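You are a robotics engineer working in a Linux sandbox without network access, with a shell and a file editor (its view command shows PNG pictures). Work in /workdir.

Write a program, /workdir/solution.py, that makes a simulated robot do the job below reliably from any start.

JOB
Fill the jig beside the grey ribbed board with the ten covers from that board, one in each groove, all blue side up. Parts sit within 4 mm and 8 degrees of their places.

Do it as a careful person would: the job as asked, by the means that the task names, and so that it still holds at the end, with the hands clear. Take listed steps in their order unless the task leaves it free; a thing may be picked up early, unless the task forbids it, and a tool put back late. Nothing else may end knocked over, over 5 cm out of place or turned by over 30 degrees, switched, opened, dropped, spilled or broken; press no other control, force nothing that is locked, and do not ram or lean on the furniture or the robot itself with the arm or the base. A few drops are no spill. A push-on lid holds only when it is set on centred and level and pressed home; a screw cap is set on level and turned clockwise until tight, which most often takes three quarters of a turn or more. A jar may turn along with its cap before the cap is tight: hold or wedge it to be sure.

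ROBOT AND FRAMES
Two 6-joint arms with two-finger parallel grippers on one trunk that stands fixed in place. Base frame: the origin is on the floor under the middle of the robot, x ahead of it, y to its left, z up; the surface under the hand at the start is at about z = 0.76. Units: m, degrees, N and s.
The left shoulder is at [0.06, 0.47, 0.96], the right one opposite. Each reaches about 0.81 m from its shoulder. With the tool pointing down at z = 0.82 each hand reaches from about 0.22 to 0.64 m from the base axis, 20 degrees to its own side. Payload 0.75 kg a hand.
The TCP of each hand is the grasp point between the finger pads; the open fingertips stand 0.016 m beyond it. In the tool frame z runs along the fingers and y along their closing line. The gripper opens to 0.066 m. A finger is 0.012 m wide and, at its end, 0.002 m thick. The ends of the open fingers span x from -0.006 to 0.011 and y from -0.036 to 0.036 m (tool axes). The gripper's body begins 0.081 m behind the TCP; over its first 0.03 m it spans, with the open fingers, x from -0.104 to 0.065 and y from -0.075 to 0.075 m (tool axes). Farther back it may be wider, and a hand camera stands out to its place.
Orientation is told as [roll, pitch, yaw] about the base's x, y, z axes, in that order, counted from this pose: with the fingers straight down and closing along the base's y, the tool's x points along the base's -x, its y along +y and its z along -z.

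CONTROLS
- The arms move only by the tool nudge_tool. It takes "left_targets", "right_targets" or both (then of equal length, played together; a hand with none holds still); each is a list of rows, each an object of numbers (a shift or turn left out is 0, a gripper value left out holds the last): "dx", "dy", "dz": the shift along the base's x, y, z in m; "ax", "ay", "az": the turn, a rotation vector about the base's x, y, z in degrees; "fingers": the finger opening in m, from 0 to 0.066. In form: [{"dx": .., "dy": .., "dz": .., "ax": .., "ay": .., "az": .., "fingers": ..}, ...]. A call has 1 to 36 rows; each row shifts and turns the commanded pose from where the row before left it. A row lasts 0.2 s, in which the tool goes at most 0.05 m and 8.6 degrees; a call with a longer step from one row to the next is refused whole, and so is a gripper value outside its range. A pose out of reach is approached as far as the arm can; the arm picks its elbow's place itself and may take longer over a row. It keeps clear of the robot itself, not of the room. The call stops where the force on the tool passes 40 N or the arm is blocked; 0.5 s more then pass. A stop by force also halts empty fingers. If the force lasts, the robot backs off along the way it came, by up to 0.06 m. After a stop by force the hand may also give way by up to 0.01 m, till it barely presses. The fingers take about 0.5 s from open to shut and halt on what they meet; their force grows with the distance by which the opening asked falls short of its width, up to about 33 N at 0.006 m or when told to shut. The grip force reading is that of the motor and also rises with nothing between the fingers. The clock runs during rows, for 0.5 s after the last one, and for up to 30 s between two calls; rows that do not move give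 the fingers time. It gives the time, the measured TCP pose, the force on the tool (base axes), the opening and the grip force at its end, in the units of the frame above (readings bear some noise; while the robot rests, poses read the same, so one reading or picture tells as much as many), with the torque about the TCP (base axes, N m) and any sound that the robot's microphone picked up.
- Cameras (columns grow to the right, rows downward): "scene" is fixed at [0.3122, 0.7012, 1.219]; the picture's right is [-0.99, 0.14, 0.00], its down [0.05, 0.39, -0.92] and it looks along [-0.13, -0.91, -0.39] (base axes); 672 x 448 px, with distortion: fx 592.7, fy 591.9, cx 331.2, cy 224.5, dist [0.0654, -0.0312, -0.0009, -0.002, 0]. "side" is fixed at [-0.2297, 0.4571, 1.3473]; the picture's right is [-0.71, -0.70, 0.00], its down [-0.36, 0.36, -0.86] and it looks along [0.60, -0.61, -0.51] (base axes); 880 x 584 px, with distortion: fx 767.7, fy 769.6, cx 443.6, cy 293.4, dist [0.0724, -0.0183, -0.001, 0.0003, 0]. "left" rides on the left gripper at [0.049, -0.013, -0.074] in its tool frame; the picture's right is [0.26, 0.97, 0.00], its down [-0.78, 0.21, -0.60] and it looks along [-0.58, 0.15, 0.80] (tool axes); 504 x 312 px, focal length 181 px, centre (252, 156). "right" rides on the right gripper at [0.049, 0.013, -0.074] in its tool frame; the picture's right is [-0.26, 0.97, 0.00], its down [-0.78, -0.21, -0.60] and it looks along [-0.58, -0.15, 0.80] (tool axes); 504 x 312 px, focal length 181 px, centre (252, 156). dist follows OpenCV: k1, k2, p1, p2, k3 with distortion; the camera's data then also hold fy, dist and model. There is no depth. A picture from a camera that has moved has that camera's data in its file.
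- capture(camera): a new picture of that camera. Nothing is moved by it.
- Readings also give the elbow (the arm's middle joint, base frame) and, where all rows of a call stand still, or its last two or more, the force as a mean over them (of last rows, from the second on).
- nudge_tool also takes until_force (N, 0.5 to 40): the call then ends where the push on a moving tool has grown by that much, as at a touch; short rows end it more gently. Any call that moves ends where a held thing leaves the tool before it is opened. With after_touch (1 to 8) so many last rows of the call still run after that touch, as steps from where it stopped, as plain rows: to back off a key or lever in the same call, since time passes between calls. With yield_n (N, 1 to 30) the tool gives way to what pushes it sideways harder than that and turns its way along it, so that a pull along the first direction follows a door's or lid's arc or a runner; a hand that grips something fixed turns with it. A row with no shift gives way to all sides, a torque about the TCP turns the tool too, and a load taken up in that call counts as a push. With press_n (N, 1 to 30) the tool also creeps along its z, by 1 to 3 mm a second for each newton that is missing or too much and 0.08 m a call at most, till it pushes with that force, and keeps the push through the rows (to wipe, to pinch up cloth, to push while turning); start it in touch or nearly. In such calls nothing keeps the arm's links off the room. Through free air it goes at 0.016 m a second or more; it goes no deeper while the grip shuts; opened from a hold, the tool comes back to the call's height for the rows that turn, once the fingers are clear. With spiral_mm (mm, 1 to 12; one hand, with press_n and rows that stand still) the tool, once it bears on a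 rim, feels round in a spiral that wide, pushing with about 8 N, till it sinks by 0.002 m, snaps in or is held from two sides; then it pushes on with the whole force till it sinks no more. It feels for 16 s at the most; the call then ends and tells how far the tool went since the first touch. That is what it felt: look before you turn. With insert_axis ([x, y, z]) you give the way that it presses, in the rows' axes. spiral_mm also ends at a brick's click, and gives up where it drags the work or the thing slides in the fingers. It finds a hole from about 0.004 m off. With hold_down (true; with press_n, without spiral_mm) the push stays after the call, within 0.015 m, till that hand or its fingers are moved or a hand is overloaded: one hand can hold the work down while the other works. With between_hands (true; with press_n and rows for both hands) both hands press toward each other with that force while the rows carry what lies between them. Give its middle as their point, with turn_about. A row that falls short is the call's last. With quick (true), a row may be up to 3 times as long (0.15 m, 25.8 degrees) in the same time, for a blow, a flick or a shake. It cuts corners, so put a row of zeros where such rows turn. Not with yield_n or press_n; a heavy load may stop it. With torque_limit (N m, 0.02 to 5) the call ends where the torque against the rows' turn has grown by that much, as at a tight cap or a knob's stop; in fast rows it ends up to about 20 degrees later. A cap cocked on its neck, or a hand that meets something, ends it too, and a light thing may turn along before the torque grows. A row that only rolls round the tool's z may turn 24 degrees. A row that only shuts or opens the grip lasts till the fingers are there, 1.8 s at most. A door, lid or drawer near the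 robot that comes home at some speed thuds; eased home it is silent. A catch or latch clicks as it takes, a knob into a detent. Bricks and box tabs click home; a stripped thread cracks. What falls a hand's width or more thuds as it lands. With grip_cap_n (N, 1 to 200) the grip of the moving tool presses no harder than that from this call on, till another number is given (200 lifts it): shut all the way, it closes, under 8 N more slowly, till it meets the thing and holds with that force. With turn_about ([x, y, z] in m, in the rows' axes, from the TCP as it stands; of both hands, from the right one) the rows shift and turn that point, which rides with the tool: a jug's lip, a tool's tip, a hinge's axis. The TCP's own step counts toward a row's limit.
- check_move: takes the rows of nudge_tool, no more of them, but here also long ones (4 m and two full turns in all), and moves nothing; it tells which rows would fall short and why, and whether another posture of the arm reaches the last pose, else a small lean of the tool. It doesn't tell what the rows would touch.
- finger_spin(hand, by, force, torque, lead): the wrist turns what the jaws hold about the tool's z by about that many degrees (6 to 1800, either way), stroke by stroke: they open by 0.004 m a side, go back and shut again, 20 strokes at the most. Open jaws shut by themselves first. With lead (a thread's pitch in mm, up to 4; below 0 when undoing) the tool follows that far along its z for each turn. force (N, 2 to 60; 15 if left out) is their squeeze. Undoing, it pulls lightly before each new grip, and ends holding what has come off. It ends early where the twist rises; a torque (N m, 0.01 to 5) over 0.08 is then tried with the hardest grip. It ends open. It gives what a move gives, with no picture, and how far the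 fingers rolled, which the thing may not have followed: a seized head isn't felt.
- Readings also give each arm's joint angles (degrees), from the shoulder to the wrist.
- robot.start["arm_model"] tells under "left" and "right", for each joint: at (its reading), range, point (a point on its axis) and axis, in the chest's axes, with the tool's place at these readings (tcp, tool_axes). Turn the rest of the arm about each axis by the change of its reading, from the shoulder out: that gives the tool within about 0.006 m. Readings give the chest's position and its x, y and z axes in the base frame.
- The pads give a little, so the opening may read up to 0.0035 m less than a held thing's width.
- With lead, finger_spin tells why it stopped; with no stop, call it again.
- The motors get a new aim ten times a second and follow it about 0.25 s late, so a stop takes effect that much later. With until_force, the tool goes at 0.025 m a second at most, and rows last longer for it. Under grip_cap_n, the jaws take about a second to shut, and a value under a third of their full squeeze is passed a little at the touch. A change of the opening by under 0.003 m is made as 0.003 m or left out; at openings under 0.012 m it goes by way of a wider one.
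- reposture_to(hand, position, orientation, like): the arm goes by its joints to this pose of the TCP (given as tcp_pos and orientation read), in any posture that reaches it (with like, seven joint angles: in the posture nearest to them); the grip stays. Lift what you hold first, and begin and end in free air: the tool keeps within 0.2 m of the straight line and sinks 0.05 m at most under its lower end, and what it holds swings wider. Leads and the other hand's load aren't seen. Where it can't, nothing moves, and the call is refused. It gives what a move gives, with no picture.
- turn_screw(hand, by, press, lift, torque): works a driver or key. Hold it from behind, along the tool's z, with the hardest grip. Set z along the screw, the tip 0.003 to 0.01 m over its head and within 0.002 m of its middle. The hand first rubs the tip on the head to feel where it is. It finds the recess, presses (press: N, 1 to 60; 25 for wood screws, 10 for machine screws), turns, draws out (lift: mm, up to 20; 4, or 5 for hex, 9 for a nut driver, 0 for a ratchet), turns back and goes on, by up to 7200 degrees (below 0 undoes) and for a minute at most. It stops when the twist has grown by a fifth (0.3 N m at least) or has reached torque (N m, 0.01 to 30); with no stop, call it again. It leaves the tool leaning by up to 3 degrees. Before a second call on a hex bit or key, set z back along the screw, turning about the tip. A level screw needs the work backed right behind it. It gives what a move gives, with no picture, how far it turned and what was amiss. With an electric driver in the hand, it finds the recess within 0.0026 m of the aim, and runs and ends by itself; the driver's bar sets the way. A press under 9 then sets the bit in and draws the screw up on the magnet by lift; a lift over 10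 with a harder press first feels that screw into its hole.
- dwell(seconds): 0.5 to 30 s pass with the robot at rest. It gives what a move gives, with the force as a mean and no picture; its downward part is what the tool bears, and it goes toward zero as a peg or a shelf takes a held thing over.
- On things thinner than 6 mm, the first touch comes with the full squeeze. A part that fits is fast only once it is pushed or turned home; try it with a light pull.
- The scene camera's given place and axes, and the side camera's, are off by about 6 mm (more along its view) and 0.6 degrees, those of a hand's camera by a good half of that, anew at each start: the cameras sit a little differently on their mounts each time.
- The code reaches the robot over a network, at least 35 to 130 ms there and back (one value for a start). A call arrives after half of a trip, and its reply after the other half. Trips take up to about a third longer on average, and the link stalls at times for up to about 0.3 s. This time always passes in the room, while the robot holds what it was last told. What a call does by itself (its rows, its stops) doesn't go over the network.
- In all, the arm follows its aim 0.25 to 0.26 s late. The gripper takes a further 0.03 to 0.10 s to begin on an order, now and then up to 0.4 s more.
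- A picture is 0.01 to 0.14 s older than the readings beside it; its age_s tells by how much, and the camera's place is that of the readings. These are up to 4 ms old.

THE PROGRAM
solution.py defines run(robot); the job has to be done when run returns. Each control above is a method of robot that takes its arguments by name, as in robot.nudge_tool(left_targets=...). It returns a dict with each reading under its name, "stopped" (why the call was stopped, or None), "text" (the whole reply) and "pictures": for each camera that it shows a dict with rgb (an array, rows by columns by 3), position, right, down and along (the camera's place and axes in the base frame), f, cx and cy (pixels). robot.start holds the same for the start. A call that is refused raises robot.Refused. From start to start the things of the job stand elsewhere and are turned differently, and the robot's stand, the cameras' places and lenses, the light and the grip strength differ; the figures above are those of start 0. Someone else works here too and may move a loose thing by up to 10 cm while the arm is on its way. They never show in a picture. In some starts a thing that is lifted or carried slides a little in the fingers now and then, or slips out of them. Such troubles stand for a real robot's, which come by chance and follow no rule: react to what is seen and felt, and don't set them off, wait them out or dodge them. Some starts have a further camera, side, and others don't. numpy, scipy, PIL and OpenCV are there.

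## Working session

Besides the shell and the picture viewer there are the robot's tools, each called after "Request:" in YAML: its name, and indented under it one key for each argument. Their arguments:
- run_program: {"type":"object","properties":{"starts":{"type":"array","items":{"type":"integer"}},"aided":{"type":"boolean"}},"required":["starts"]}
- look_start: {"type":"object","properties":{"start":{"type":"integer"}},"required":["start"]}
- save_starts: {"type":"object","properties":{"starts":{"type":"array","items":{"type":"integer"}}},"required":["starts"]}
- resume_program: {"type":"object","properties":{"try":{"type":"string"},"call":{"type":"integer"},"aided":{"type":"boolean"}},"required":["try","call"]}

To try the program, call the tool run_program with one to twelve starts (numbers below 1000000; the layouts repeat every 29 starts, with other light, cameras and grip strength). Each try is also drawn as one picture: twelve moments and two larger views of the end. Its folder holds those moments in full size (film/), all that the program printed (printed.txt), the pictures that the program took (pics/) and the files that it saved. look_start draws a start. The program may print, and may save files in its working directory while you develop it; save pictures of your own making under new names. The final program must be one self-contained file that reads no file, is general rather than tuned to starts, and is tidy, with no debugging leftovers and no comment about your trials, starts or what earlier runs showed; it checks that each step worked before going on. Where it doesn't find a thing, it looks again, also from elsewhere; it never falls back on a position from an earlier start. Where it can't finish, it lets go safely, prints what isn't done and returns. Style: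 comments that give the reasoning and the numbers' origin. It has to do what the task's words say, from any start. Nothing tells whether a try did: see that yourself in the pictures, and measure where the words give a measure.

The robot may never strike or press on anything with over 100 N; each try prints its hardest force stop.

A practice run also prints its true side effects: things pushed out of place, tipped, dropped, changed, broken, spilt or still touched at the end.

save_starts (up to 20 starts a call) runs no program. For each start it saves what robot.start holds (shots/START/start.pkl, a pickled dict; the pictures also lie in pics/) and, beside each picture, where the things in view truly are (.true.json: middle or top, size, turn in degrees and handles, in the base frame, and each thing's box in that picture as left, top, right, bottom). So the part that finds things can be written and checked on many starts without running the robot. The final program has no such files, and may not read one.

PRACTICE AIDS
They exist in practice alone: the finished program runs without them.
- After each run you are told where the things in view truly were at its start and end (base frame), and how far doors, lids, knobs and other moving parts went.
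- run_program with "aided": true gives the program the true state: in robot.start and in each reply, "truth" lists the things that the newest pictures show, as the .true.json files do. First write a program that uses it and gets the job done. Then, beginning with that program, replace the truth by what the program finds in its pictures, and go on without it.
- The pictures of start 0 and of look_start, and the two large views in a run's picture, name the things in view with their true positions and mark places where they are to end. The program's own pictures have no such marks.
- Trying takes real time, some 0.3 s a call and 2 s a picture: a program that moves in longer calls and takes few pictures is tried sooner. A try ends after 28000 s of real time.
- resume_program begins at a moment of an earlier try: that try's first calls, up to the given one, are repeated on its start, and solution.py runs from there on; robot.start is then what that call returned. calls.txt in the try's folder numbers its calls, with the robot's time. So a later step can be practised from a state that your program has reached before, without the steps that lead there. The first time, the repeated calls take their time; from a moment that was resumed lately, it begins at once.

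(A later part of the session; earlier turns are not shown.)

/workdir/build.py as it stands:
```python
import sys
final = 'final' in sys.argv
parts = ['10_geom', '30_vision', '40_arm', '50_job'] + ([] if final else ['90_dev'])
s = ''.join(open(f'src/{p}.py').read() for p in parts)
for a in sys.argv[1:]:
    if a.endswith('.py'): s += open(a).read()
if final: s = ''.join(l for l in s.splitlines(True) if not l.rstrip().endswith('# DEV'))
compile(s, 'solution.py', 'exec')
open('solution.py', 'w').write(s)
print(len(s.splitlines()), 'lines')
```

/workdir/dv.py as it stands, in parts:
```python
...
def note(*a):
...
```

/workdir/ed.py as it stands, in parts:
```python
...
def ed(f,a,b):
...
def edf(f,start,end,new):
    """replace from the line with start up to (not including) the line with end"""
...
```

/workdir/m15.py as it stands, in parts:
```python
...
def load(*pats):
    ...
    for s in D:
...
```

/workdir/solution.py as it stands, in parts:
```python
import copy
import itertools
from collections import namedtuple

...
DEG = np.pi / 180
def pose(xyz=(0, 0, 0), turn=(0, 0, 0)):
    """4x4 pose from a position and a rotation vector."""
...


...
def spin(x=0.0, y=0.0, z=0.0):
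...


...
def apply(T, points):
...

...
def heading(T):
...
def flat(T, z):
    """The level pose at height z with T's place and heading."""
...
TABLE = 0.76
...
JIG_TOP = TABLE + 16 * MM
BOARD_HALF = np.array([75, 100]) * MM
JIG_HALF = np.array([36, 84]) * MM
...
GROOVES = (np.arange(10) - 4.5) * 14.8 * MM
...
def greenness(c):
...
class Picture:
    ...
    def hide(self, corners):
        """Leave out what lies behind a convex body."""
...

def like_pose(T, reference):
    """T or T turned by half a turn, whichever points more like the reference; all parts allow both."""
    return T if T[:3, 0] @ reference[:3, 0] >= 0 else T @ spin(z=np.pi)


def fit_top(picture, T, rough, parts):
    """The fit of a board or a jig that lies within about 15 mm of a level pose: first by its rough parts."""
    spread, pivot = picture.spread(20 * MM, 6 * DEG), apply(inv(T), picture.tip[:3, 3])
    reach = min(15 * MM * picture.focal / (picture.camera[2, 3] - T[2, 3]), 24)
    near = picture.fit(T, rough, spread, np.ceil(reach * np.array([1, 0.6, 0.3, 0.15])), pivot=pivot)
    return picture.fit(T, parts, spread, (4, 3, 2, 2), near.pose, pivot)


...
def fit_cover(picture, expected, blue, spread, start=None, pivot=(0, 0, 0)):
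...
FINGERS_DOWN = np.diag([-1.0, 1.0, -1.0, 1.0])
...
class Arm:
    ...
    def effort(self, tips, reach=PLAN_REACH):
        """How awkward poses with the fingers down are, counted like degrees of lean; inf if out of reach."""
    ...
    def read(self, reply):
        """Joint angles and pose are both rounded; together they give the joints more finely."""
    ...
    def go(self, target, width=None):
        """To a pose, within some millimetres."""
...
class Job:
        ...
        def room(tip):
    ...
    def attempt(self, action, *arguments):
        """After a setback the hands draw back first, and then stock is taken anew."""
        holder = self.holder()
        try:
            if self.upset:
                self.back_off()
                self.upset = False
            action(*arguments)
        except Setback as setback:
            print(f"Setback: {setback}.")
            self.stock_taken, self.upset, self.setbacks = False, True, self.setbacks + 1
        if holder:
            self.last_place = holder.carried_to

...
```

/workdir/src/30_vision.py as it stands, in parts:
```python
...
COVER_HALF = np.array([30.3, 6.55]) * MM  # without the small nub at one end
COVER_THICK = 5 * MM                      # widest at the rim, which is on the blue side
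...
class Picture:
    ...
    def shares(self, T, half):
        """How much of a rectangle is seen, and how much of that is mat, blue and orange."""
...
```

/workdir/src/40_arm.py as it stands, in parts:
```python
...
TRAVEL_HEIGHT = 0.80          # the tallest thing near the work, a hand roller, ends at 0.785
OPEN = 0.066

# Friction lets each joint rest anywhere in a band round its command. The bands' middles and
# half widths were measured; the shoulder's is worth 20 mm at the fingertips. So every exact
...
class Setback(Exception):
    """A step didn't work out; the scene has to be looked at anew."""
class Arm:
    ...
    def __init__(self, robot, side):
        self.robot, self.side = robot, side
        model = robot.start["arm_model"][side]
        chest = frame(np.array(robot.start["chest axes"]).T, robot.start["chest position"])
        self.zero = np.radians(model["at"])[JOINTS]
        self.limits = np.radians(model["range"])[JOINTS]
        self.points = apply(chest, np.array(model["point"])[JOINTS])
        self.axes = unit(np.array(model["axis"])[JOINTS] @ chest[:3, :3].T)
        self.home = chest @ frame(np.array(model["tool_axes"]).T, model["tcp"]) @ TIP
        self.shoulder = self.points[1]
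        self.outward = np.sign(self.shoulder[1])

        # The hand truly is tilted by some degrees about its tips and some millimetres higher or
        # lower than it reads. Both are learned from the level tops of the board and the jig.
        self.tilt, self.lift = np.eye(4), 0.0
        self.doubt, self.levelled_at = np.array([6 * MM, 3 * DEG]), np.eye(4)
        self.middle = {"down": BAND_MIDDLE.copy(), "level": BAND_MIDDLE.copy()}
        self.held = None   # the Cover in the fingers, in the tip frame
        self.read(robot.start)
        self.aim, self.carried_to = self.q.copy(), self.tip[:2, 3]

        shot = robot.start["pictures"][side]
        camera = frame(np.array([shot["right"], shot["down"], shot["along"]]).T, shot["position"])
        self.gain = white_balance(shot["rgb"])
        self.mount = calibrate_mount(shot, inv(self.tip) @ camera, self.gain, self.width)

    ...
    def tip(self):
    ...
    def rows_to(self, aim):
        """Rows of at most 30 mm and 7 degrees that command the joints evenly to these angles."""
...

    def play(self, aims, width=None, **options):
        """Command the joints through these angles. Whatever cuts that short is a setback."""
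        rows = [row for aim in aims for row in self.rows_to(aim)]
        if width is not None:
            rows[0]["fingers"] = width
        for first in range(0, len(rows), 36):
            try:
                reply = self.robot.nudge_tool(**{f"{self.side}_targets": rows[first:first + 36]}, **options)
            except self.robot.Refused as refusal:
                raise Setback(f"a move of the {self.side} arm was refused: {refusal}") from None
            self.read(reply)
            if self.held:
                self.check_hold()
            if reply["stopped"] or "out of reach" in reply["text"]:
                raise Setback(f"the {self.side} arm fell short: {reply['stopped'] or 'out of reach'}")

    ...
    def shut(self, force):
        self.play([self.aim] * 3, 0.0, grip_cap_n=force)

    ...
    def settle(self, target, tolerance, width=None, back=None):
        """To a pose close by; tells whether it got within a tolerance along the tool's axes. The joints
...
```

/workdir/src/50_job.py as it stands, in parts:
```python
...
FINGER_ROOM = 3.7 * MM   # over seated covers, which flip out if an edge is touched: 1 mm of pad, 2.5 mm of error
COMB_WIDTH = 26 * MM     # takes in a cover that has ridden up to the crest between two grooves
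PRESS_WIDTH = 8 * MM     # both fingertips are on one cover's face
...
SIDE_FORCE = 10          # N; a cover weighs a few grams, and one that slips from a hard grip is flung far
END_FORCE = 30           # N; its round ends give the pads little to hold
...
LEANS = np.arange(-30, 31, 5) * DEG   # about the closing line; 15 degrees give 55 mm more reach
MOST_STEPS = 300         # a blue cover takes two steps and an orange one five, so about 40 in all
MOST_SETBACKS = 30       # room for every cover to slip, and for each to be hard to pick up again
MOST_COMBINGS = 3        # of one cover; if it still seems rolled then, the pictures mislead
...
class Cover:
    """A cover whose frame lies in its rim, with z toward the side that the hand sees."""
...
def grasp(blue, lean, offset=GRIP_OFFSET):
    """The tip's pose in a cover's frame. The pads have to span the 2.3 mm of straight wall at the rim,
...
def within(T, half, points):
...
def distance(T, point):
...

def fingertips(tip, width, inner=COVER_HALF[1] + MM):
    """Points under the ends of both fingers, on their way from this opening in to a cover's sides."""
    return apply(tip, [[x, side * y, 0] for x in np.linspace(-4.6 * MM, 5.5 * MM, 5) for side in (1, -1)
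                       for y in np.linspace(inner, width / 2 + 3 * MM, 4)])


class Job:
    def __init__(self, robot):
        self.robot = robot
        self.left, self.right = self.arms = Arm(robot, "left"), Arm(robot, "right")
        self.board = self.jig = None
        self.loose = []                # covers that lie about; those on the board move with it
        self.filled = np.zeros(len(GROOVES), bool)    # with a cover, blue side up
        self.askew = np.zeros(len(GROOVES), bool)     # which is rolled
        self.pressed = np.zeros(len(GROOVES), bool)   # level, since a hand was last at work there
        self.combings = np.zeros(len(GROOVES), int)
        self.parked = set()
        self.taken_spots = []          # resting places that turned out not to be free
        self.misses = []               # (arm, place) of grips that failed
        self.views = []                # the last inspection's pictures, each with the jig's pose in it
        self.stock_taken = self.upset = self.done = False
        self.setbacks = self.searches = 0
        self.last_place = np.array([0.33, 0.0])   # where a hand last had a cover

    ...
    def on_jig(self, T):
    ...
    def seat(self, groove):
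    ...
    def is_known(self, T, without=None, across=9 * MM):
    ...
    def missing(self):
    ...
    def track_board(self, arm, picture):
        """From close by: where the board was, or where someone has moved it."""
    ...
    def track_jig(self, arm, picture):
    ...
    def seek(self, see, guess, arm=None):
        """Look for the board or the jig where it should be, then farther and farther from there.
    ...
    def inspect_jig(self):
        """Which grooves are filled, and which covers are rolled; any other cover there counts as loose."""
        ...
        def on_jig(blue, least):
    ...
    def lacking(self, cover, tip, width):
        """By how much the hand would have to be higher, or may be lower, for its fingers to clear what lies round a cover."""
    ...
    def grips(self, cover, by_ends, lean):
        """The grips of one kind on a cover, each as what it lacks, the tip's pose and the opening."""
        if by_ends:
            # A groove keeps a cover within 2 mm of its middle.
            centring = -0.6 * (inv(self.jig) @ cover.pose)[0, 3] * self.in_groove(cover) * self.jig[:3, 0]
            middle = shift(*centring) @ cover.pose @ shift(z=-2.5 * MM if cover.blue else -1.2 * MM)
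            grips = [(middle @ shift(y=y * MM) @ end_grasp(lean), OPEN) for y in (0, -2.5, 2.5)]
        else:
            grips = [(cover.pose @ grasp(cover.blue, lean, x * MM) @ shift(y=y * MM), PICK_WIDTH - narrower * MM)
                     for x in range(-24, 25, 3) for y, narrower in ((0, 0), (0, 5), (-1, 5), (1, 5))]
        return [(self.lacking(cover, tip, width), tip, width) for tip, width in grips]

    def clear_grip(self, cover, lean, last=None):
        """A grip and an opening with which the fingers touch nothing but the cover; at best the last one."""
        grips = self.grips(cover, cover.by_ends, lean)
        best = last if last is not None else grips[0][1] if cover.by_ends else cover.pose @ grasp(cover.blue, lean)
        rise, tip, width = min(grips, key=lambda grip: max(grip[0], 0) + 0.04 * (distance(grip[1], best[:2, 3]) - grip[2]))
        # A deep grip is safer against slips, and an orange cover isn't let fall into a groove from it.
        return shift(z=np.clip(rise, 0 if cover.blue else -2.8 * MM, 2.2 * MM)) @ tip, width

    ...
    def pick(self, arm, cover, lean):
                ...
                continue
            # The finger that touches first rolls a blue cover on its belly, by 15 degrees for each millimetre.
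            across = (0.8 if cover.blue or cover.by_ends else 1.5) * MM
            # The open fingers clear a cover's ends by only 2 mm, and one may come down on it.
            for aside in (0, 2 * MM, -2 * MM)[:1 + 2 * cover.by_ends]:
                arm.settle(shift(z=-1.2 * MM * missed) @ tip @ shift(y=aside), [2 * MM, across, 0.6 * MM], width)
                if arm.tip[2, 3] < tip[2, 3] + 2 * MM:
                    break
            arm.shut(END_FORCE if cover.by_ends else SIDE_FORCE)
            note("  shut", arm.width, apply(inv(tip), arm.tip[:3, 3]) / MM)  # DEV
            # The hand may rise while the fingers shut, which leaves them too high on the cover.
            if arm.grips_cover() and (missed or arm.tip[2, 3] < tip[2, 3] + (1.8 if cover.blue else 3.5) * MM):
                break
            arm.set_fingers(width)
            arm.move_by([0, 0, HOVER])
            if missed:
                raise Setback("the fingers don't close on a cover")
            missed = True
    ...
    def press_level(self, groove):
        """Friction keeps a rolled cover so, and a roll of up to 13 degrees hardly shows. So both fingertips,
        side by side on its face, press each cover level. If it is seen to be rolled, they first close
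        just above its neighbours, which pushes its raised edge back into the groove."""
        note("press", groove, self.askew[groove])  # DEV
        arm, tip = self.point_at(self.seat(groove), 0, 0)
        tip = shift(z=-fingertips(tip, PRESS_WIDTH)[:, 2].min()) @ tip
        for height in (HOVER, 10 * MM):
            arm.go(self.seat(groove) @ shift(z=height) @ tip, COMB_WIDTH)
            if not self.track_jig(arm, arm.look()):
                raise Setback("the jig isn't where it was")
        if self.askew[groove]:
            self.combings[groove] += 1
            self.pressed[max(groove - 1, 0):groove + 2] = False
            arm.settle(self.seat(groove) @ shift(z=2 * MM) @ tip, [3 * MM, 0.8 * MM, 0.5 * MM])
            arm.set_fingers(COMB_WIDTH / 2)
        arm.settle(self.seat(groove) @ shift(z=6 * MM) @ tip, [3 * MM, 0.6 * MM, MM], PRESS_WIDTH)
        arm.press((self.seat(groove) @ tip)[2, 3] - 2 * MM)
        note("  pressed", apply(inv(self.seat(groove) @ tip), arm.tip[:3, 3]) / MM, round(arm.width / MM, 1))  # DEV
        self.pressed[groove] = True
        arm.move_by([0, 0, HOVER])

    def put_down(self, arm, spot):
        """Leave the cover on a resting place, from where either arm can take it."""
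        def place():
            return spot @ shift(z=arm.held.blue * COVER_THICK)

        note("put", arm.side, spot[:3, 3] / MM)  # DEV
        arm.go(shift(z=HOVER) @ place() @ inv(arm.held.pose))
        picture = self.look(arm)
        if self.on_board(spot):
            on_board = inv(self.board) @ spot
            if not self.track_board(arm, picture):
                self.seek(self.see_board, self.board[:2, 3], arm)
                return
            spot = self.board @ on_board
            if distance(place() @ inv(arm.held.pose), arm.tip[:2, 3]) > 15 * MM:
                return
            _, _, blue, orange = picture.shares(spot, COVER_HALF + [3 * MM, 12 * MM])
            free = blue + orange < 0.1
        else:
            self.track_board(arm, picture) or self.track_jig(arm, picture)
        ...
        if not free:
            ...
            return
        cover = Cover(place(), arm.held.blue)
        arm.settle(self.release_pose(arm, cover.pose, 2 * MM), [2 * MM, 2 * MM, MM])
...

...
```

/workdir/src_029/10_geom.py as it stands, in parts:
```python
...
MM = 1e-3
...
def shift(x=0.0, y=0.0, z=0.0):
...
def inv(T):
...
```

View /workdir/v/pv.png

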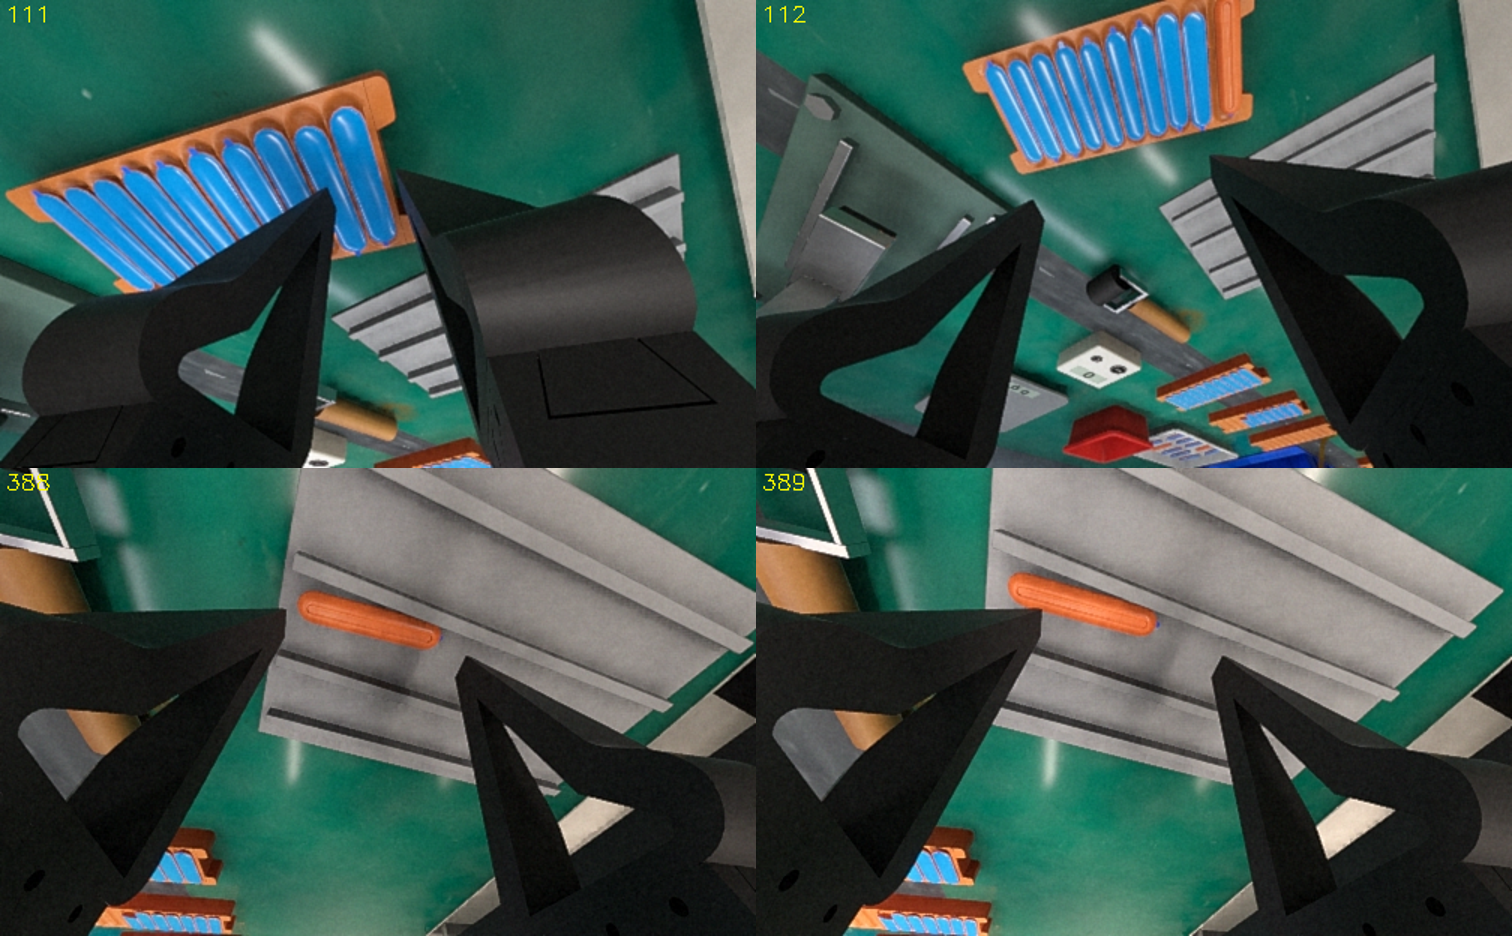

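```bash
cd /workdir && cat > m35.py <<'E'
import pickle,glob,collections,numpy as np,sys
out=collections.defaultdict(list)
for d in sorted(glob.glob('runs/0[23]*')):
    try: st,log=pickle.load(open(d+'/log.pkl','rb'))
    except Exception: continue
    W={s:st[s+'_width'] for s in('left','right')}
    for i,(n,kw,r) in enumerate(log):
        for s in W:
            rows=kw.get(s+'_targets')
            if rows and 'fingers' in rows[0] and s+'_width' in r:
                f=round(rows[0]['fingers']*1e3,1)
                if f in(8,13,15.5): out[d[5:8],f,'from %d'%(round(W[s]*1e3/4)*4)].append(round(r[s+'_width']*1e3,1))
            if s+'_width' in r: W[s]=r[s+'_width']
for k,v in out.items():
    if k[0]>='026': print(k,sorted(collections.Counter(v).items()))
E
python3 m35.py
```

```text
('026', 15.5, 'from 12') [(14.8, 1), (15.0, 10), (15.2, 1), (15.4, 3), (15.6, 7), (15.8, 14), (16.0, 19)]
('026', 15.5, 'from 0') [(16.0, 1)]
('026', 13.0, 'from 24') [(12.5, 1), (12.8, 1), (12.9, 2)]
('026', 8.0, 'from 12') [(7.0, 1), (7.5, 1), (7.8, 1), (8.0, 1)]
('026', 8.0, 'from 8') [(7.0, 15), (7.1, 11), (7.3, 20), (7.4, 38), (7.5, 13), (7.7, 34), (7.8, 41), (7.9, 41), (8.0, 120), (8.1, 5), (8.2, 29), (8.3, 17), (8.4, 3), (8.5, 1), (8.6, 25), (8.7, 7), (8.8, 17), (9.0, 29)]
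('026', 15.5, 'from 4') [(15.8, 1)]
('026', 8.0, 'from 24') [(7.0, 6), (7.1, 3), (7.3, 6), (7.4, 16), (7.5, 5), (7.7, 13), (7.8, 11), (7.9, 22), (8.0, 60)]
('026', 8.0, 'from 28') [(7.8, 2), (8.0, 1), (8.1, 1), (8.2, 13), (8.3, 8), (8.4, 2), (8.6, 12), (8.7, 3), (8.8, 6), (9.0, 10)]
('026', 15.5, 'from 16') [(15.2, 1)]
('027', 8.0, 'from 24') [(7.1, 2), (7.5, 3), (7.7, 3), (7.8, 3), (8.0, 3)]
('027', 8.0, 'from 8') [(7.1, 4), (7.5, 1), (7.7, 5), (7.8, 2), (8.3, 4), (8.7, 1)]
('027', 8.0, 'from 28') [(7.0, 1), (8.3, 2), (8.7, 2), (8.8, 1)]
('028', 15.5, 'from 0') [(16.0, 4)]
('028', 15.5, 'from 12') [(15.2, 1), (15.6, 13), (15.7, 3), (15.8, 15), (16.0, 19)]
('028', 13.0, 'from 28') [(12.9, 4)]
('028', 8.0, 'from 12') [(7.2, 1), (8.2, 4)]
('028', 8.0, 'from 8') [(7.0, 2), (7.2, 2), (7.3, 3), (7.4, 4), (7.7, 1), (7.8, 2), (8.0, 2), (8.2, 11), (8.5, 2), (8.6, 4), (9.0, 2)]
('028', 15.5, 'from 16') [(15.2, 1)]
('028', 15.5, 'from 4') [(15.6, 1), (16.0, 2)]
('028', 8.0, 'from 24') [(7.0, 1), (7.1, 1), (7.3, 2), (7.4, 5), (7.6, 1), (7.7, 2), (7.8, 5), (8.0, 1)]
('028', 8.0, 'from 28') [(8.2, 3), (8.3, 1), (8.5, 1), (8.6, 2), (8.7, 1), (8.8, 1), (9.0, 3)]
('028', 13.0, 'from 24') [(12.8, 1)]
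('029', 15.5, 'from 12') [(15.1, 2), (15.2, 10), (15.3, 2), (15.4, 5), (15.5, 18), (15.6, 9), (16.0, 4)]
('029', 15.5, 'from 0') [(15.9, 6), (16.0, 11)]
('029', 8.0, 'from 28') [(7.0, 1), (8.3, 1), (9.5, 1), (11.1, 1), (14.1, 1)]
('029', 8.0, 'from 8') [(7.0, 1), (7.7, 1), (7.8, 2), (8.5, 1), (8.7, 5), (9.5, 3), (9.7, 2)]
('029', 8.0, 'from 24') [(7.5, 1), (10.4, 1), (12.9, 1), (13.3, 1), (13.9, 1)]
('029', 8.0, 'from 12') [(6.9, 1), (7.7, 1), (7.9, 1), (8.7, 1), (8.9, 1), (9.0, 2), (9.2, 2), (9.7, 1), (12.4, 2)]
('029', 15.5, 'from 8') [(15.9, 1), (16.0, 1)]
('029', 13.0, 'from 28') [(12.6, 2), (13.0, 2), (13.8, 1), (14.0, 1), (14.1, 1), (14.6, 1)]
('029', 8.0, 'from 16') [(7.3, 1), (7.8, 1), (8.0, 1), (8.5, 1), (8.7, 1), (9.7, 1)]
('029', 13.0, 'from 24') [(12.5, 1), (13.0, 1), (13.2, 1), (13.4, 1), (14.3, 1), (14.5, 1)]
('029', 15.5, 'from 16') [(15.5, 1)]
('029', 15.5, 'from 4') [(15.4, 1)]
('030', 15.5, 'from 12') [(15.1, 1), (15.2, 4), (15.3, 2), (15.4, 1), (15.5, 15), (15.9, 1)]
('030', 15.5, 'from 0') [(15.9, 4)]
('030', 13.0, 'from 24') [(12.9, 1)]
('030', 8.0, 'from 12') [(7.8, 1), (9.0, 1), (9.3, 1)]
('030', 8.0, 'from 8') [(7.6, 1), (7.8, 3), (8.3, 2), (8.9, 2), (9.2, 4), (9.6, 1), (9.7, 2)]
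('030', 8.0, 'from 28') [(7.6, 2), (7.8, 2), (8.1, 1), (8.5, 2), (8.9, 1), (13.1, 1)]
('030', 8.0, 'from 24') [(7.8, 1), (8.3, 1), (9.2, 3), (9.5, 1), (9.6, 2), (9.7, 1), (10.4, 1), (14.0, 1)]
('030', 15.5, 'from 16') [(15.5, 1)]
('030', 8.0, 'from 16') [(9.8, 1)]
('031', 15.5, 'from 12') [(15.4, 16)]
('031', 8.0, 'from 28') [(8.6, 2), (8.9, 1), (9.2, 1), (10.5, 1), (13.2, 1), (13.5, 1)]
('031', 8.0, 'from 24') [(8.1, 2), (8.9, 1), (9.5, 2), (9.7, 3), (10.5, 2), (10.8, 1), (13.5, 2)]
('031', 8.0, 'from 12') [(8.6, 1), (9.2, 2), (9.7, 2), (11.3, 1)]
('031', 8.0, 'from 8') [(8.1, 3), (8.6, 2), (8.9, 2), (9.2, 3), (9.5, 4), (9.7, 4)]
('031', 15.5, 'from 0') [(15.9, 1)]
```

```bash
cd /workdir && cp -r src src_031 && cat ed.py && cat > /tmp/e.py <<'E'
from ed import *
ed('40_arm', '''    def play(self, aims, width=None, **options):
        """Command the joints through these angles. Whatever cuts that short is a setback."""
        rows = [row for aim in aims for row in self.rows_to(aim)]
        if width is not None:
            rows[0]["fingers"] = width
''', '''    def play(self, aims, width=None, force=NO_CAP):
        """Command the joints through these angles. Whatever cuts that short is a setback."""
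        rows, options = [row for aim in aims for row in self.rows_to(aim)], {}
        if width is not None:
            # Under a low cap the fingers stall up to 6 mm short of an opening, so it lasts only as long as a grip.
            rows[0]["fingers"] = width
            options["grip_cap_n"], self.cap = min(force, self.cap), force
''')
ed('40_arm', '''        self.play([self.aim] * 3, 0.0, grip_cap_n=force)''', '''        self.play([self.aim] * 3, 0.0, force)''')
ed('40_arm', '''OPEN = 0.066
''', '''OPEN = 0.066
NO_CAP = 200                  # N; as a cap on the grip, this lifts it
''')
ed('40_arm', '''        self.held = None   # the Cover in the fingers, in the tip frame
''', '''        self.held = None   # the Cover in the fingers, in the tip frame
        self.cap = NO_CAP
''')
ed('50_job', '''        arm.settle(self.seat(groove) @ shift(z=6 * MM) @ tip, [3 * MM, 0.6 * MM, MM], PRESS_WIDTH)
''', '''        arm.settle(self.seat(groove) @ shift(z=6 * MM) @ tip, [3 * MM, 0.6 * MM, MM], PRESS_WIDTH)
        if arm.width > PRESS_WIDTH + 2 * MM:
            raise Setback("the fingers are too far apart to press on a cover")
''')
edf('50_job', '''        if self.on_board(spot):
            on_board = inv(self.board) @ spot''', '''        cover = Cover(place(), arm.held.blue)''', '''        if not self.on_board(spot):
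            self.track_board(arm, picture) or self.track_jig(arm, picture)
            _, mat, blue, _ = picture.shares(spot, COVER_HALF + [8 * MM, 14 * MM])
            free = mat + blue > 0.9 and mat > 0.3
        elif self.track_board(arm, picture):
            spot = self.board @ inv(board) @ spot
            _, _, blue, orange = picture.shares(spot, COVER_HALF + [3 * MM, 12 * MM])
            free = blue + orange < 0.1 and distance(place() @ inv(arm.held.pose), arm.tip[:2, 3]) < 15 * MM
        else:   # the board has been moved, or too little of it shows from over this spot
            self.seek(self.see_board, self.board[:2, 3], arm)
            free = False
        if not free:
            self.shunned.append(arm.held_over)
            return
''')
E
python3 /tmp/e.py; grep -n "def put_down" -A34 src/50_job.py; grep -n taken_spots src/*
```

```text
"""ed(file, old, new): exact, unique replacement"""
def ed(f,a,b):
    p=f'/workdir/src/{f}.py';s=open(p).read();assert s.count(a)==1,(s.count(a),a[:80]);open(p,'w').write(s.replace(a,b))
def edf(f,start,end,new):
    """replace from the line with start up to (not including) the line with end"""
    p=f'/workdir/src/{f}.py';s=open(p).read();assert s.count(start)==1,(s.count(start),start);i=s.index(start);j=s.index(end,i+len(start));open(p,'w').write(s[:i]+new+s[j:])
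679:    def put_down(self, arm, spot):
680-        """Leave the cover on a resting place, from where either arm can take it."""
681-        def place():
682-            return spot @ shift(z=arm.held.blue * COVER_THICK)
683-
684-        note("put", arm.side, spot[:3, 3] / MM)  # DEV
685-        arm.go(shift(z=HOVER) @ place() @ inv(arm.held.pose))
686-        picture = self.look(arm)
687-        if not self.on_board(spot):
688-            self.track_board(arm, picture) or self.track_jig(arm, picture)
689-            _, mat, blue, _ = picture.shares(spot, COVER_HALF + [8 * MM, 14 * MM])
690-            free = mat + blue > 0.9 and mat > 0.3
691-        elif self.track_board(arm, picture):
692-            spot = self.board @ inv(board) @ spot
693-            _, _, blue, orange = picture.shares(spot, COVER_HALF + [3 * MM, 12 * MM])
694-            free = blue + orange < 0.1 and distance(place() @ inv(arm.held.pose), arm.tip[:2, 3]) < 15 * MM
695-        else:   # the board has been moved, or too little of it shows from over this spot
696-            self.seek(self.see_board, self.board[:2, 3], arm)
697-            free = False
698-        if not free:
699-            self.shunned.append(arm.held_over)
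700-            return
701-        cover = Cover(place(), arm.held.blue)
702-        arm.settle(self.release_pose(arm, cover.pose, 2 * MM), [2 * MM, 2 * MM, MM])
703-        self.let_go(arm)
704-        self.loose.append(cover)
705-
706-    def turn_over(self, giver):
707-        """The hands meet level and face to face, so the taker gets the cover from its blue side."""
708-        taker = self.other(giver)
709-        self.parked.clear()
710-        note("turn over", giver.side)  # DEV
711-        # 0.14 m up, the grippers' bodies clear the bench by 0.06 m.
712-        meeting = shift(0.35, np.clip(self.board[1, 3], -0.02, 0.12), TABLE + 0.14) @ spin(x=-np.pi / 2)
713-        if giver is self.right:
src/50_job.py:96:        self.taken_spots = []          # resting places that turned out not to be free
src/50_job.py:432:            return self.ground(area).max() <= T[2, 3] + MM and all(distance(T, spot) > 0.02 for spot in self.taken_spots)
```

```bash
cd /workdir && cat > /tmp/e.py <<'E'
from ed import *
ed('50_job', '''        note("put", arm.side, spot[:3, 3] / MM)  # DEV
''', '''        note("put", arm.side, spot[:3, 3] / MM)  # DEV
        planned, on_board = spot[:2, 3], inv(self.board) @ spot
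''')
ed('50_job', "spot = self.board @ inv(board) @ spot", "spot = self.board @ on_board")
ed('50_job', "self.shunned.append(arm.held_over)", "self.bad_spots.append(planned)")
ed('50_job', "self.taken_spots = []          # resting places that turned out not to be free", "self.bad_spots = []            # resting places that weren't seen to be free")
ed('50_job', "for spot in self.taken_spots)", "for spot in self.bad_spots)")
ed('50_job', '''        self.loose = []
        if self.jig is not None:
            self.inspect_jig()''', '''        self.loose, self.bad_spots = [], []
        if self.jig is not None:
            self.inspect_jig()''')
ed('50_job', "MOST_SETBACKS = 30 ", "MOST_SETBACKS = 40 ")
ed('50_job', "for y in (0, -2.5, 2.5)]", "for y in (0, -2, 2, -4, 4)]")
ed('50_job', '''        grips = self.grips(cover, cover.by_ends, lean)
        best = last if last is not None else grips[0][1] if cover.by_ends else cover.pose @ grasp(cover.blue, lean)
        rise, tip, width = min(grips, key=lambda grip: max(grip[0], 0) + 0.04 * (distance(grip[1], best[:2, 3]) - grip[2]))
''', '''        def cost(grip):
            rise, tip, width = grip
            if_off = max(self.lacking(cover, tip @ shift(x), width) for x in (-1.5 * MM, 1.5 * MM))
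            return max(rise, 0) + 0.1 * max(if_off, 0) + 0.04 * (distance(tip, best[:2, 3]) - width)

        grips = self.grips(cover, cover.by_ends, lean)
        best = last if last is not None else grips[0][1] if cover.by_ends else cover.pose @ grasp(cover.blue, lean)
        rise, tip, width = min(grips, key=cost)
''')
ed('50_job', '''            arm.shut(END_FORCE if cover.by_ends else SIDE_FORCE)
''', '''            # A finger that has come down on a rib would drag the board along.
            if arm.tip[2, 3] < tip[2, 3] + COVER_THICK:
                arm.shut(END_FORCE if cover.by_ends else SIDE_FORCE)
''')
E
python3 /tmp/e.py; grep -n "def pick" -A52 src/50_job.py; cat dv.py inj.py xr.py
```

```text
564:    def pick(self, arm, cover, lean):
565-        self.use(arm)
566-        self.misses.append((arm, cover.pose[:2, 3]))
567-        if self.at_edge(cover.pose):   # so the board is seen by the same arm at least once
568-            self.seek(self.see_board, self.board[:2, 3], arm)
569-        # One from the jig is set aside, as it may have hidden others.
570-        from_jig = within(self.jig, JIG_HALF + 20 * MM, cover.pose[:3, 3]) and not self.on_board(cover.pose)
571-        felt = missed = False
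572-        tip, width = self.clear_grip(cover, lean)
573-        for _ in range(8):
574-            arm.go(shift(z=HOVER) @ tip, width)
575-            was = cover.pose
576-            picture = self.find_again(arm, cover)
577-            tip, width = self.clear_grip(cover, lean, cover.pose @ inv(was) @ tip)
578-            away = gap(shift(z=HOVER) @ tip, arm.tip)
579-            note("  away", away / np.repeat([MM, DEG], 3))  # DEV
580-            if np.linalg.norm(away[:3]) > 10 * MM or np.linalg.norm(away[3:]) > 8 * DEG:
581-                continue
582-            if picture.doubt[0] > 1.1 * MM and not felt:
583-                self.feel_height(arm, cover, tip, width)
584-                felt = True
585-                continue
586-            # The finger that touches first rolls a blue cover on its belly, by 15 degrees for each millimetre.
587-            across = (0.8 if cover.blue or cover.by_ends else 1.5) * MM
588-            # The open fingers clear a cover's ends by only 2 mm, and one may come down on it.
589-            for aside in (0, 2 * MM, -2 * MM)[:1 + 2 * cover.by_ends]:
590-                arm.settle(shift(z=-1.2 * MM * missed) @ tip @ shift(y=aside), [2 * MM, across, 0.6 * MM], width)
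591-                if arm.tip[2, 3] < tip[2, 3] + 2 * MM:
592-                    break
593-            # A finger that has come down on a rib would drag the board along.
594-            if arm.tip[2, 3] < tip[2, 3] + COVER_THICK:
595-                arm.shut(END_FORCE if cover.by_ends else SIDE_FORCE)
596-            note("  shut", arm.width, apply(inv(tip), arm.tip[:3, 3]) / MM)  # DEV
597-            # The hand may rise while the fingers shut, which leaves them too high on the cover.
598-            if arm.grips_cover() and (missed or arm.tip[2, 3] < tip[2, 3] + (1.8 if cover.blue else 3.5) * MM):
599-                break
600-            arm.set_fingers(width)
601-            arm.move_by([0, 0, HOVER])
602-            if missed:
603-                raise Setback("the fingers don't close on a cover")
604-            missed = True
605-        else:
606-            raise Setback("the hand doesn't get above the cover")
607-        self.loose.remove(cover)
608-        arm.held = (Cover if cover.by_ends else centred)(inv(arm.tip) @ cover.pose, cover.blue)
609-        if from_jig:
610-            arm.held.set_aside, self.stock_taken = True, False
611-        arm.move_by([0, 0, HOVER])
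612-        self.misses = [miss for miss in self.misses if distance(cover.pose, miss[1]) > 0.03]
613-        self.look(arm)
614-
615-    def release_pose(self, arm, place, room):
616-        """The tip's pose that holds the cover right over a place, just clear and with room under the fingertips."""
"""offline helpers on top of the current sources"""
import pickle,sys
for _f in ('10_geom','30_vision','40_arm','50_job'): exec(open(f'/workdir/src/{_f}.py').read())
from mont import mont
np.set_printoptions(precision=2,suppress=True,linewidth=200)
QUIET=[True]
def note(*a):
    if not QUIET[0]: print(*a)
def trace(p): pass
class Run:
    def __init__(s,name):
        s.st,s.log=pickle.load(open(f'/workdir/runs/{name}/log.pkl','rb'))
        s.caps=[i for i,(n,kw,r) in enumerate(s.log) if n=='capture']
        s.gain={k:white_balance(s.st['pictures'][k]['rgb']) for k in ('left','right')}
    def width(s,i,side):
        for n,kw,r in s.log[i::-1]:
            if side+'_width' in r: return r[side+'_width']
        return s.st[side+'_width']
    def pic(s,k):
        i=s.caps[k-1];n,kw,r=s.log[i];side=kw['camera'];c=dict(r['pictures'][side]);c['rgb']=cv2.imdecode(c['rgb'],1);z=r['state']
        p=Picture(c,z['tip'],z['mount'],s.gain[side],s.width(i,side),z['doubt']);p.truth=r.get('truth');p.side=side;p.raw=c['rgb'];return p
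def draw(pic,os,z=3,crop=None):
    im=cv2.resize(getattr(pic,'raw',pic.rgb.astype(np.uint8)),None,fx=z,fy=z,interpolation=cv2.INTER_CUBIC)
    for o in os:
        for p in o['u']: cv2.circle(im,tuple(((p+.5)*z).clip(-1e4,1e4).astype(int).tolist()),1,(255,0,255),-1)
        for p,r in zip(o['tgt'],o['r']): cv2.circle(im,tuple(((p+.5)*z).astype(int).tolist()),1,(255,255,0) if abs(r)<.7 else (255,0,0),-1)
    if crop: im=im[crop[1]*z:crop[3]*z,crop[0]*z:crop[2]*z]
    return im
def cls(p):
    c=p.classes;return (c[...,:1]*128+c[...,1:2]*[-128,30,-128]+c[...,2:3]*[-128,-60,127]+c[...,3:]*[127,0,-128]).astype(np.uint8)
U=np.repeat([MM,DEG],3)
INJECT = .005

def resumed_job(robot):
    """Development only: a Job for a resumed try, with board and jig where they truly were at its start."""
    now = robot.start
    st, log = _pk.load(open(f'/workdir/runs/{NAME}/log.pkl', 'rb'))
    robot.start = st
    job = Job(robot)
    for arm in job.arms:
        arm.read(now); arm.take_over()
    for t in [t for n, kw, r in log[::-1] for t in r.get('truth') or []] + st.get('truth', []):
        if 'number eight' in t['name']: job.jig = pose((*t['centre'][:2], JIG_TOP), (0, 0, t['yaw'] * DEG))
        if t['name'] == 'ribbed board' and t['centre'][1] < .3: job.board = pose((*t['centre'][:2], BOARD_TOP), (0, 0, t['yaw'] * DEG))
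    return job
def tilts(job):
    for n, kw, r in job.robot.log[::-1]:
        tr = r.get('truth') or []
        J = [t for t in tr if 'number eight' in t['name']]
        if J:
            jig = pose(J[0]['centre'], (0, 0, J[0]['yaw'] * DEG))
            if jig[:3, 0] @ job.jig[:3, 0] < 0: jig = jig @ HALF_TURN
            out = np.full(10, -1.)
            for t in tr:
                p = apply(inv(jig), t['centre'])
                if 'moulded' in t['name'] and abs(p[0]) < .02 and abs(p[1]) < .08: out[np.abs(GROOVES - p[1]).argmin()] = t['tilt']
            return out.astype(int)
def _run(robot):
    resumed_job(robot).work()
```

```bash
cd /workdir && cat > /tmp/e.py <<'E'
from ed import *
ed('10_geom', '''import copy
import itertools
''', '''"""Fill the jig with the ten covers from the ribbed board, one in each groove, blue side up.

The arms read their poses some millimetres and degrees wrong, and a groove leaves about 1 mm of room.
So all is measured with the camera of the hand that is at work: its mount is found from its own
fingertips, and its height and tilt from the level tops of the board and the jig.

A cover that lies blue side up is taken by its sides and let go just over a groove. One that lies
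orange side up is passed to the other hand, which turns it over, and is laid down to be gripped anew.
At the end each cover is pressed level and the jig is inspected from three places.

Each step checks its result. If one fails (a cover slips, a thing has been moved), the hands draw
back, all ten covers are looked for again, and the work goes on from what is then seen.
"""
import copy
import itertools
''')
edf('30_vision', 'def like_pose', 'def fit_top', '')
ed('50_job', '''        except Setback as setback:
''', '''        except (Setback, ValueError) as setback:   # the latter from a fit that has nothing to go by
''')
E
python3 /tmp/e.py; python3 build.py final && python3 - <<'E'
import ast,re
s=open('/workdir/solution.py').read()
t=ast.parse(s)
names=[n.name for n in ast.walk(t) if isinstance(n,(ast.FunctionDef,ast.ClassDef))]
for n in t.body:
    if isinstance(n,ast.Assign):
        names+=[x.id for tg in n.targets for x in ast.walk(tg) if isinstance(x,ast.Name)]
attrs={n.attr for n in ast.walk(t) if isinstance(n,ast.Attribute) and isinstance(n.ctx,ast.Store)}
for n in names+list(attrs):
    if len(re.findall(r'\b'+n+r'\b',s))<2: print('unused',n)
for a in attrs:
    if not any(isinstance(n,ast.Attribute) and n.attr==a and isinstance(n.ctx,ast.Load) for n in ast.walk(t)): print('never read',a)
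print([(i+1,len(l)) for i,l in enumerate(s.splitlines()) if len(l)>120])
print(re.findall(r'note\(|trace\(|DEV',s))
E
python3 -m pyflakes solution.py 2>&1 | head
```

```text
1672 lines
[(240, 122), (361, 123), (362, 128), (451, 121), (964, 124), (974, 128), (982, 121), (1039, 123), (1055, 129), (1141, 128), (1190, 123), (1235, 122), (1301, 130), (1310, 122), (1319, 126), (1468, 122), (1627, 122)]
[]
python3.13: No module named pyflakes
```

```bash
cd /workdir && awk 'length>120 && !/# DEV/ {print FILENAME":"FNR": "$0}' src/[1345]*.py
```

```text
src/30_vision.py:168:         covered = cv2.dilate(cv2.fillConvexPoly(np.zeros(self.clear.shape, np.uint8), hull, 1), np.ones((3, 3), np.uint8))
src/30_vision.py:292:     "board": ([1, 0, 0], lambda a, b: (greenness(a) < 0.25) & (greenness(b) > 0.3) & (a[..., 0] < 1.3 * a[..., 2]), False),
src/30_vision.py:293:     "jig solid": ([1, -1, 0], lambda a, b: (greenness(a) < 0.1) & (greenness(b) > -0.05) & (b[..., 2] < b[..., 1] + 10), False),
src/30_vision.py:382:     fits = [picture.fit(home, [Part(part.shape)], spread, (3, 2, 2), home @ spin(x=roll * DEG)) for roll in (0, -22, 22)]
src/50_job.py:126:         return within(self.board, BOARD_HALF + 30 * MM, T[:3, 3]) and not within(self.board, BOARD_HALF - 10 * MM, T[:3, 3])
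src/50_job.py:136:         return within(self.jig, [6 * MM, JIG_HALF[1] - 9 * MM], T[:3, 3]) and abs(np.sin(heading(T) - heading(self.jig))) < 0.14
src/50_job.py:144:         picture.hide(apply(self.jig, list(itertools.product(*zip(-JIG_HALF - MM, JIG_HALF + MM), (0, TABLE - JIG_TOP)))))
src/50_job.py:202:         return any(within(known.pose, [25 * MM, across], T[:3, 3]) and abs(np.sin(heading(T) - heading(known.pose))) < 0.35
src/50_job.py:218:                      if abs(cover.pose[2, 3] - BOARD_TOP - cover.blue * COVER_THICK) < MM and cover.pose[2, 2] > np.cos(2 * DEG)]
src/50_job.py:306:         blue = np.array([picture.shares(self.seat(groove), COVER_HALF - [6 * MM, 2 * MM])[2] for groove in range(len(GROOVES))])
src/50_job.py:357:             if self.missing() > 0 and not self.is_known(cover.pose, across=9 * MM if self.on_jig(cover.pose) else 22 * MM):
src/50_job.py:402:             fits = [fit_cover(picture, expected, arm.held.blue, spread, expected @ shift(x * MM) @ spin(y=a * DEG), pivot)
src/50_job.py:469:             beside, beyond = (max(min(grip[0] for grip in self.grips(cover, by_ends, 0)) - spare, 0) for by_ends in (False, True))
src/50_job.py:478:                 options.append((effort[way, lean] + 30 * missed.count(arm) - urgency, arm, cover, ways[way], LEANS[lean]))
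src/50_job.py:488:         """By how much the hand would have to be higher, or may be lower, for its fingers to clear what lies round a cover."""
src/50_job.py:643:             if (np.abs(miss) < np.r_[2 * MM, 1.1 * MM, 0.8 * MM, 4 * DEG, 4 * DEG, 1.5 * DEG] * (1 + attempt / 10)).all():
src/50_job.py:807:                 arm.go(pose((*arm.tip[:2, 3], JIG_TOP + 10 * MM), (0, 0, heading(arm.tip @ FINGERS_DOWN))) @ FINGERS_DOWN)
```

```bash
cd /workdir && cat > /tmp/e.py <<'E'
from ed import *
ed('30_vision', '''        covered = cv2.dilate(cv2.fillConvexPoly(np.zeros(self.clear.shape, np.uint8), hull, 1), np.ones((3, 3), np.uint8))
''', '''        covered = cv2.fillConvexPoly(np.zeros(self.clear.shape, np.uint8), hull, 1)
        covered = cv2.dilate(covered, np.ones((3, 3), np.uint8))
''')
ed('30_vision', '''(greenness(b) > 0.3) & (a[..., 0] < 1.3 * a[..., 2]), False),''', '''(greenness(b) > 0.3)
              & (a[..., 0] < 1.3 * a[..., 2]), False),''')
ed('30_vision', '''(greenness(b) > -0.05) & (b[..., 2] < b[..., 1] + 10), False),''', '''(greenness(b) > -0.05)
                  & (b[..., 2] < b[..., 1] + 10), False),''')
ed('30_vision', "home @ spin(x=roll * DEG)) for roll in (0, -22, 22)]", "home @ spin(x=a * DEG)) for a in (0, -22, 22)]")
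ed('50_job', '''        return within(self.board, BOARD_HALF + 30 * MM, T[:3, 3]) and not within(self.board, BOARD_HALF - 10 * MM, T[:3, 3])
''', '''        near, well_inside = (within(self.board, BOARD_HALF + margin * MM, T[:3, 3]) for margin in (30, -10))
        return near and not well_inside
''')
ed('50_job', "T[:3, 3]) and abs(np.sin(heading(T) - heading(self.jig))) < 0.14", "T[:3, 3]) and skew(T, self.jig) < 8 * DEG")
ed('50_job', "T[:3, 3]) and abs(np.sin(heading(T) - heading(known.pose))) < 0.35", "T[:3, 3]) and skew(T, known.pose) < 20 * DEG")
ed('50_job', '''def fingertips(tip,''', '''def skew(A, B):
    """The angle between two things that are alike at both ends, seen from above."""
    return np.arcsin(abs(np.sin(heading(A) - heading(B))))


def fingertips(tip,''')
ed('50_job', '''        picture.hide(apply(self.jig, list(itertools.product(*zip(-JIG_HALF - MM, JIG_HALF + MM), (0, TABLE - JIG_TOP)))))
''', '''        corners = itertools.product(*zip(-JIG_HALF - MM, JIG_HALF + MM), (0, TABLE - JIG_TOP))
        picture.hide(apply(self.jig, list(corners)))
''')
ed('50_job', ''' < MM and cover.pose[2, 2] > np.cos(2 * DEG)]''', ''' < MM
                     and cover.pose[2, 2] > np.cos(2 * DEG)]''')
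ed('50_job', '''COVER_HALF - [6 * MM, 2 * MM])[2] for groove in range(len(GROOVES))])''', '''COVER_HALF - [6 * MM, 2 * MM])[2]
                         for groove in range(len(GROOVES))])''')
ed('50_job', '''            if self.missing() > 0 and not self.is_known(cover.pose, across=9 * MM if self.on_jig(cover.pose) else 22 * MM):
''', '''            across = 9 * MM if self.on_jig(cover.pose) else 22 * MM
            if self.missing() > 0 and not self.is_known(cover.pose, across=across):
''')
ed('50_job', '''            fits = [fit_cover(picture, expected, arm.held.blue, spread, expected @ shift(x * MM) @ spin(y=a * DEG), pivot)
                    for x, a in ((0, 0), (-5, 0), (5, 0), (0, -10), (0, 10))]
''', '''            starts = [shift(x * MM) @ spin(y=a * DEG) for x, a in ((0, 0), (-5, 0), (5, 0), (0, -10), (0, 10))]
            fits = [fit_cover(picture, expected, arm.held.blue, spread, expected @ T, pivot) for T in starts]
''')
ed('50_job', '''by_ends, 0)) - spare, 0) for by_ends in (False, True))''', '''by_ends, 0)) - spare, 0)
                              for by_ends in (False, True))''')
ed('50_job', '''                options.append((effort[way, lean] + 30 * missed.count(arm) - urgency, arm, cover, ways[way], LEANS[lean]))
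''', '''                cost = effort[way, lean] + 30 * missed.count(arm) - urgency
                options.append((cost, arm, cover, ways[way], LEANS[lean]))
''')
ed('50_job', '''"""By how much the hand would have to be higher, or may be lower, for its fingers to clear what lies round a cover."""''',
 '''"""How much higher the hand has to be for its fingers to clear what lies round a cover; may be negative."""''')
ed('50_job', '''            if (np.abs(miss) < np.r_[2 * MM, 1.1 * MM, 0.8 * MM, 4 * DEG, 4 * DEG, 1.5 * DEG] * (1 + attempt / 10)).all():
''', '''            if (np.abs(miss) < RELEASE_MISS * (1 + attempt / 10)).all():
''')
ed('50_job', '''COMB_WIDTH = 26 * MM ''', '''# How far from its aim a cover may be let go, in the jig's axes; it has 2 mm of play lengthwise and 0.85 mm across.
RELEASE_MISS = np.array([2 * MM, 1.1 * MM, 0.8 * MM, 4 * DEG, 4 * DEG, 1.5 * DEG])
COMB_WIDTH = 26 * MM ''')
ed('50_job', '''                arm.go(pose((*arm.tip[:2, 3], JIG_TOP + 10 * MM), (0, 0, heading(arm.tip @ FINGERS_DOWN))) @ FINGERS_DOWN)
''', '''                arm.go(flat(arm.tip @ FINGERS_DOWN, JIG_TOP + 10 * MM) @ FINGERS_DOWN)
''')
E
python3 /tmp/e.py; python3 build.py final; awk 'length>120' solution.py; sed -n 1,45p src/50_job.py
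```

```text
1689 lines


# ---------------------------------------------------------------------------
# The job
# ---------------------------------------------------------------------------

HOVER = 25 * MM          # the last look before a grip or a release is taken from this far
PICK_WIDTH = 24 * MM     # 5 mm to spare on each side, and the neighbours are 26 mm away
RELEASE_WIDTH = 15.5 * MM  # the least that is over 3 mm more than a grip; smaller changes aren't made directly
FINGER_ROOM = 3.7 * MM   # over seated covers, which flip out if an edge is touched: 1 mm of pad, 2.5 mm of error
# How far from its aim a cover may be let go, in the jig's axes; it has 2 mm of play lengthwise and 0.85 mm across.
RELEASE_MISS = np.array([2 * MM, 1.1 * MM, 0.8 * MM, 4 * DEG, 4 * DEG, 1.5 * DEG])
COMB_WIDTH = 26 * MM     # takes in a cover that has ridden up to the crest between two grooves
PRESS_WIDTH = 8 * MM     # both fingertips are on one cover's face
HANDOVER_WIDTH = 45 * MM
SIDE_FORCE = 10          # N; a cover weighs a few grams, and one that slips from a hard grip is flung far
END_FORCE = 30           # N; its round ends give the pads little to hold
GRIP_DEPTH = 3.3 * MM    # below a blue face; at about 1 mm the closing fingers roll the cover over
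GRIP_OFFSET = 9 * MM     # off the middle: clear of the ribs, and with room for the other hand
HAND_GAP = 19 * MM       # between two hands on one cover; their fingertips are 10 mm wide
LEANS = np.arange(-30, 31, 5) * DEG   # about the closing line; 15 degrees give 55 mm more reach
MOST_STEPS = 300         # a blue cover takes two steps and an orange one five, so about 40 in all
MOST_SETBACKS = 40       # room for every cover to slip, and for each to be hard to pick up again
MOST_COMBINGS = 3        # of one cover; if it still seems rolled then, the pictures mislead
MOST_ROLL = 7.5 * DEG    # rolls are seen to about 3 degrees; up to 10 a cover rights itself, from 14 it stays
DETOUR = 25              # what putting a cover down and taking it up again counts, like degrees of lean
# Scores of spot_on_jig, for orange and for blue: what a tidy jig stays under, and what a cover gives even in glare.
SURE_ON_JIG, FAINT_ON_JIG = (0.42, 0.12), (0.12, 0.05)
SURE_STRAY = 0.85        # of a cover's outline; the ends of other jigs on the bench fit up to 0.8 of it
HALF_TURN = spin(z=np.pi)
BENCH = [np.array([x, y]) for x in (0.3, 0.45) for y in np.arange(-0.3, 0.31, 0.15)]   # places to search
MAT_SPOTS = [pose((x, y, TABLE), (0, 0, np.pi / 2))
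             for x in np.arange(0.28, 0.44, 0.03) for y in np.arange(-0.09, 0.1, 0.03)]


class Cover:
    """A cover whose frame lies in its rim, with z toward the side that the hand sees."""

    def __init__(self, T, blue, likeness=1.0):
        self.pose, self.blue, self.likeness = T, blue, likeness
        self.gripped_at = T     # for one in the fingers: where it was before it may have slid
        self.by_ends = False    # to be gripped so, instead of by its sides
        self.deep = False       # so far between the fingers that it would fall too far into its groove
        self.on_edge = False    # rolled by a quarter turn in the fingers
        self.set_aside = False  # to be put down, so that the hand is free to look round
```

```bash
cd /workdir && cat > /tmp/e.py <<'E'
from ed import *
ed('50_job', '''# How far from its aim a cover may be let go, in the jig's axes; it has 2 mm of play lengthwise and 0.85 mm across.
RELEASE_MISS = np.array([2 * MM, 1.1 * MM, 0.8 * MM, 4 * DEG, 4 * DEG, 1.5 * DEG])
''', '')
ed('50_job', '''# Scores of spot_on_jig''', '''# How far from its aim a cover may be let go: it has 2 mm of play lengthwise, and the round groove centres it across.
RELEASE_MISS = np.array([2 * MM, 1.1 * MM, 0.8 * MM, 4 * DEG, 4 * DEG, 1.5 * DEG])
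# Scores of spot_on_jig''')
E
python3 /tmp/e.py; python3 build.py
```

```text
1756 lines
```

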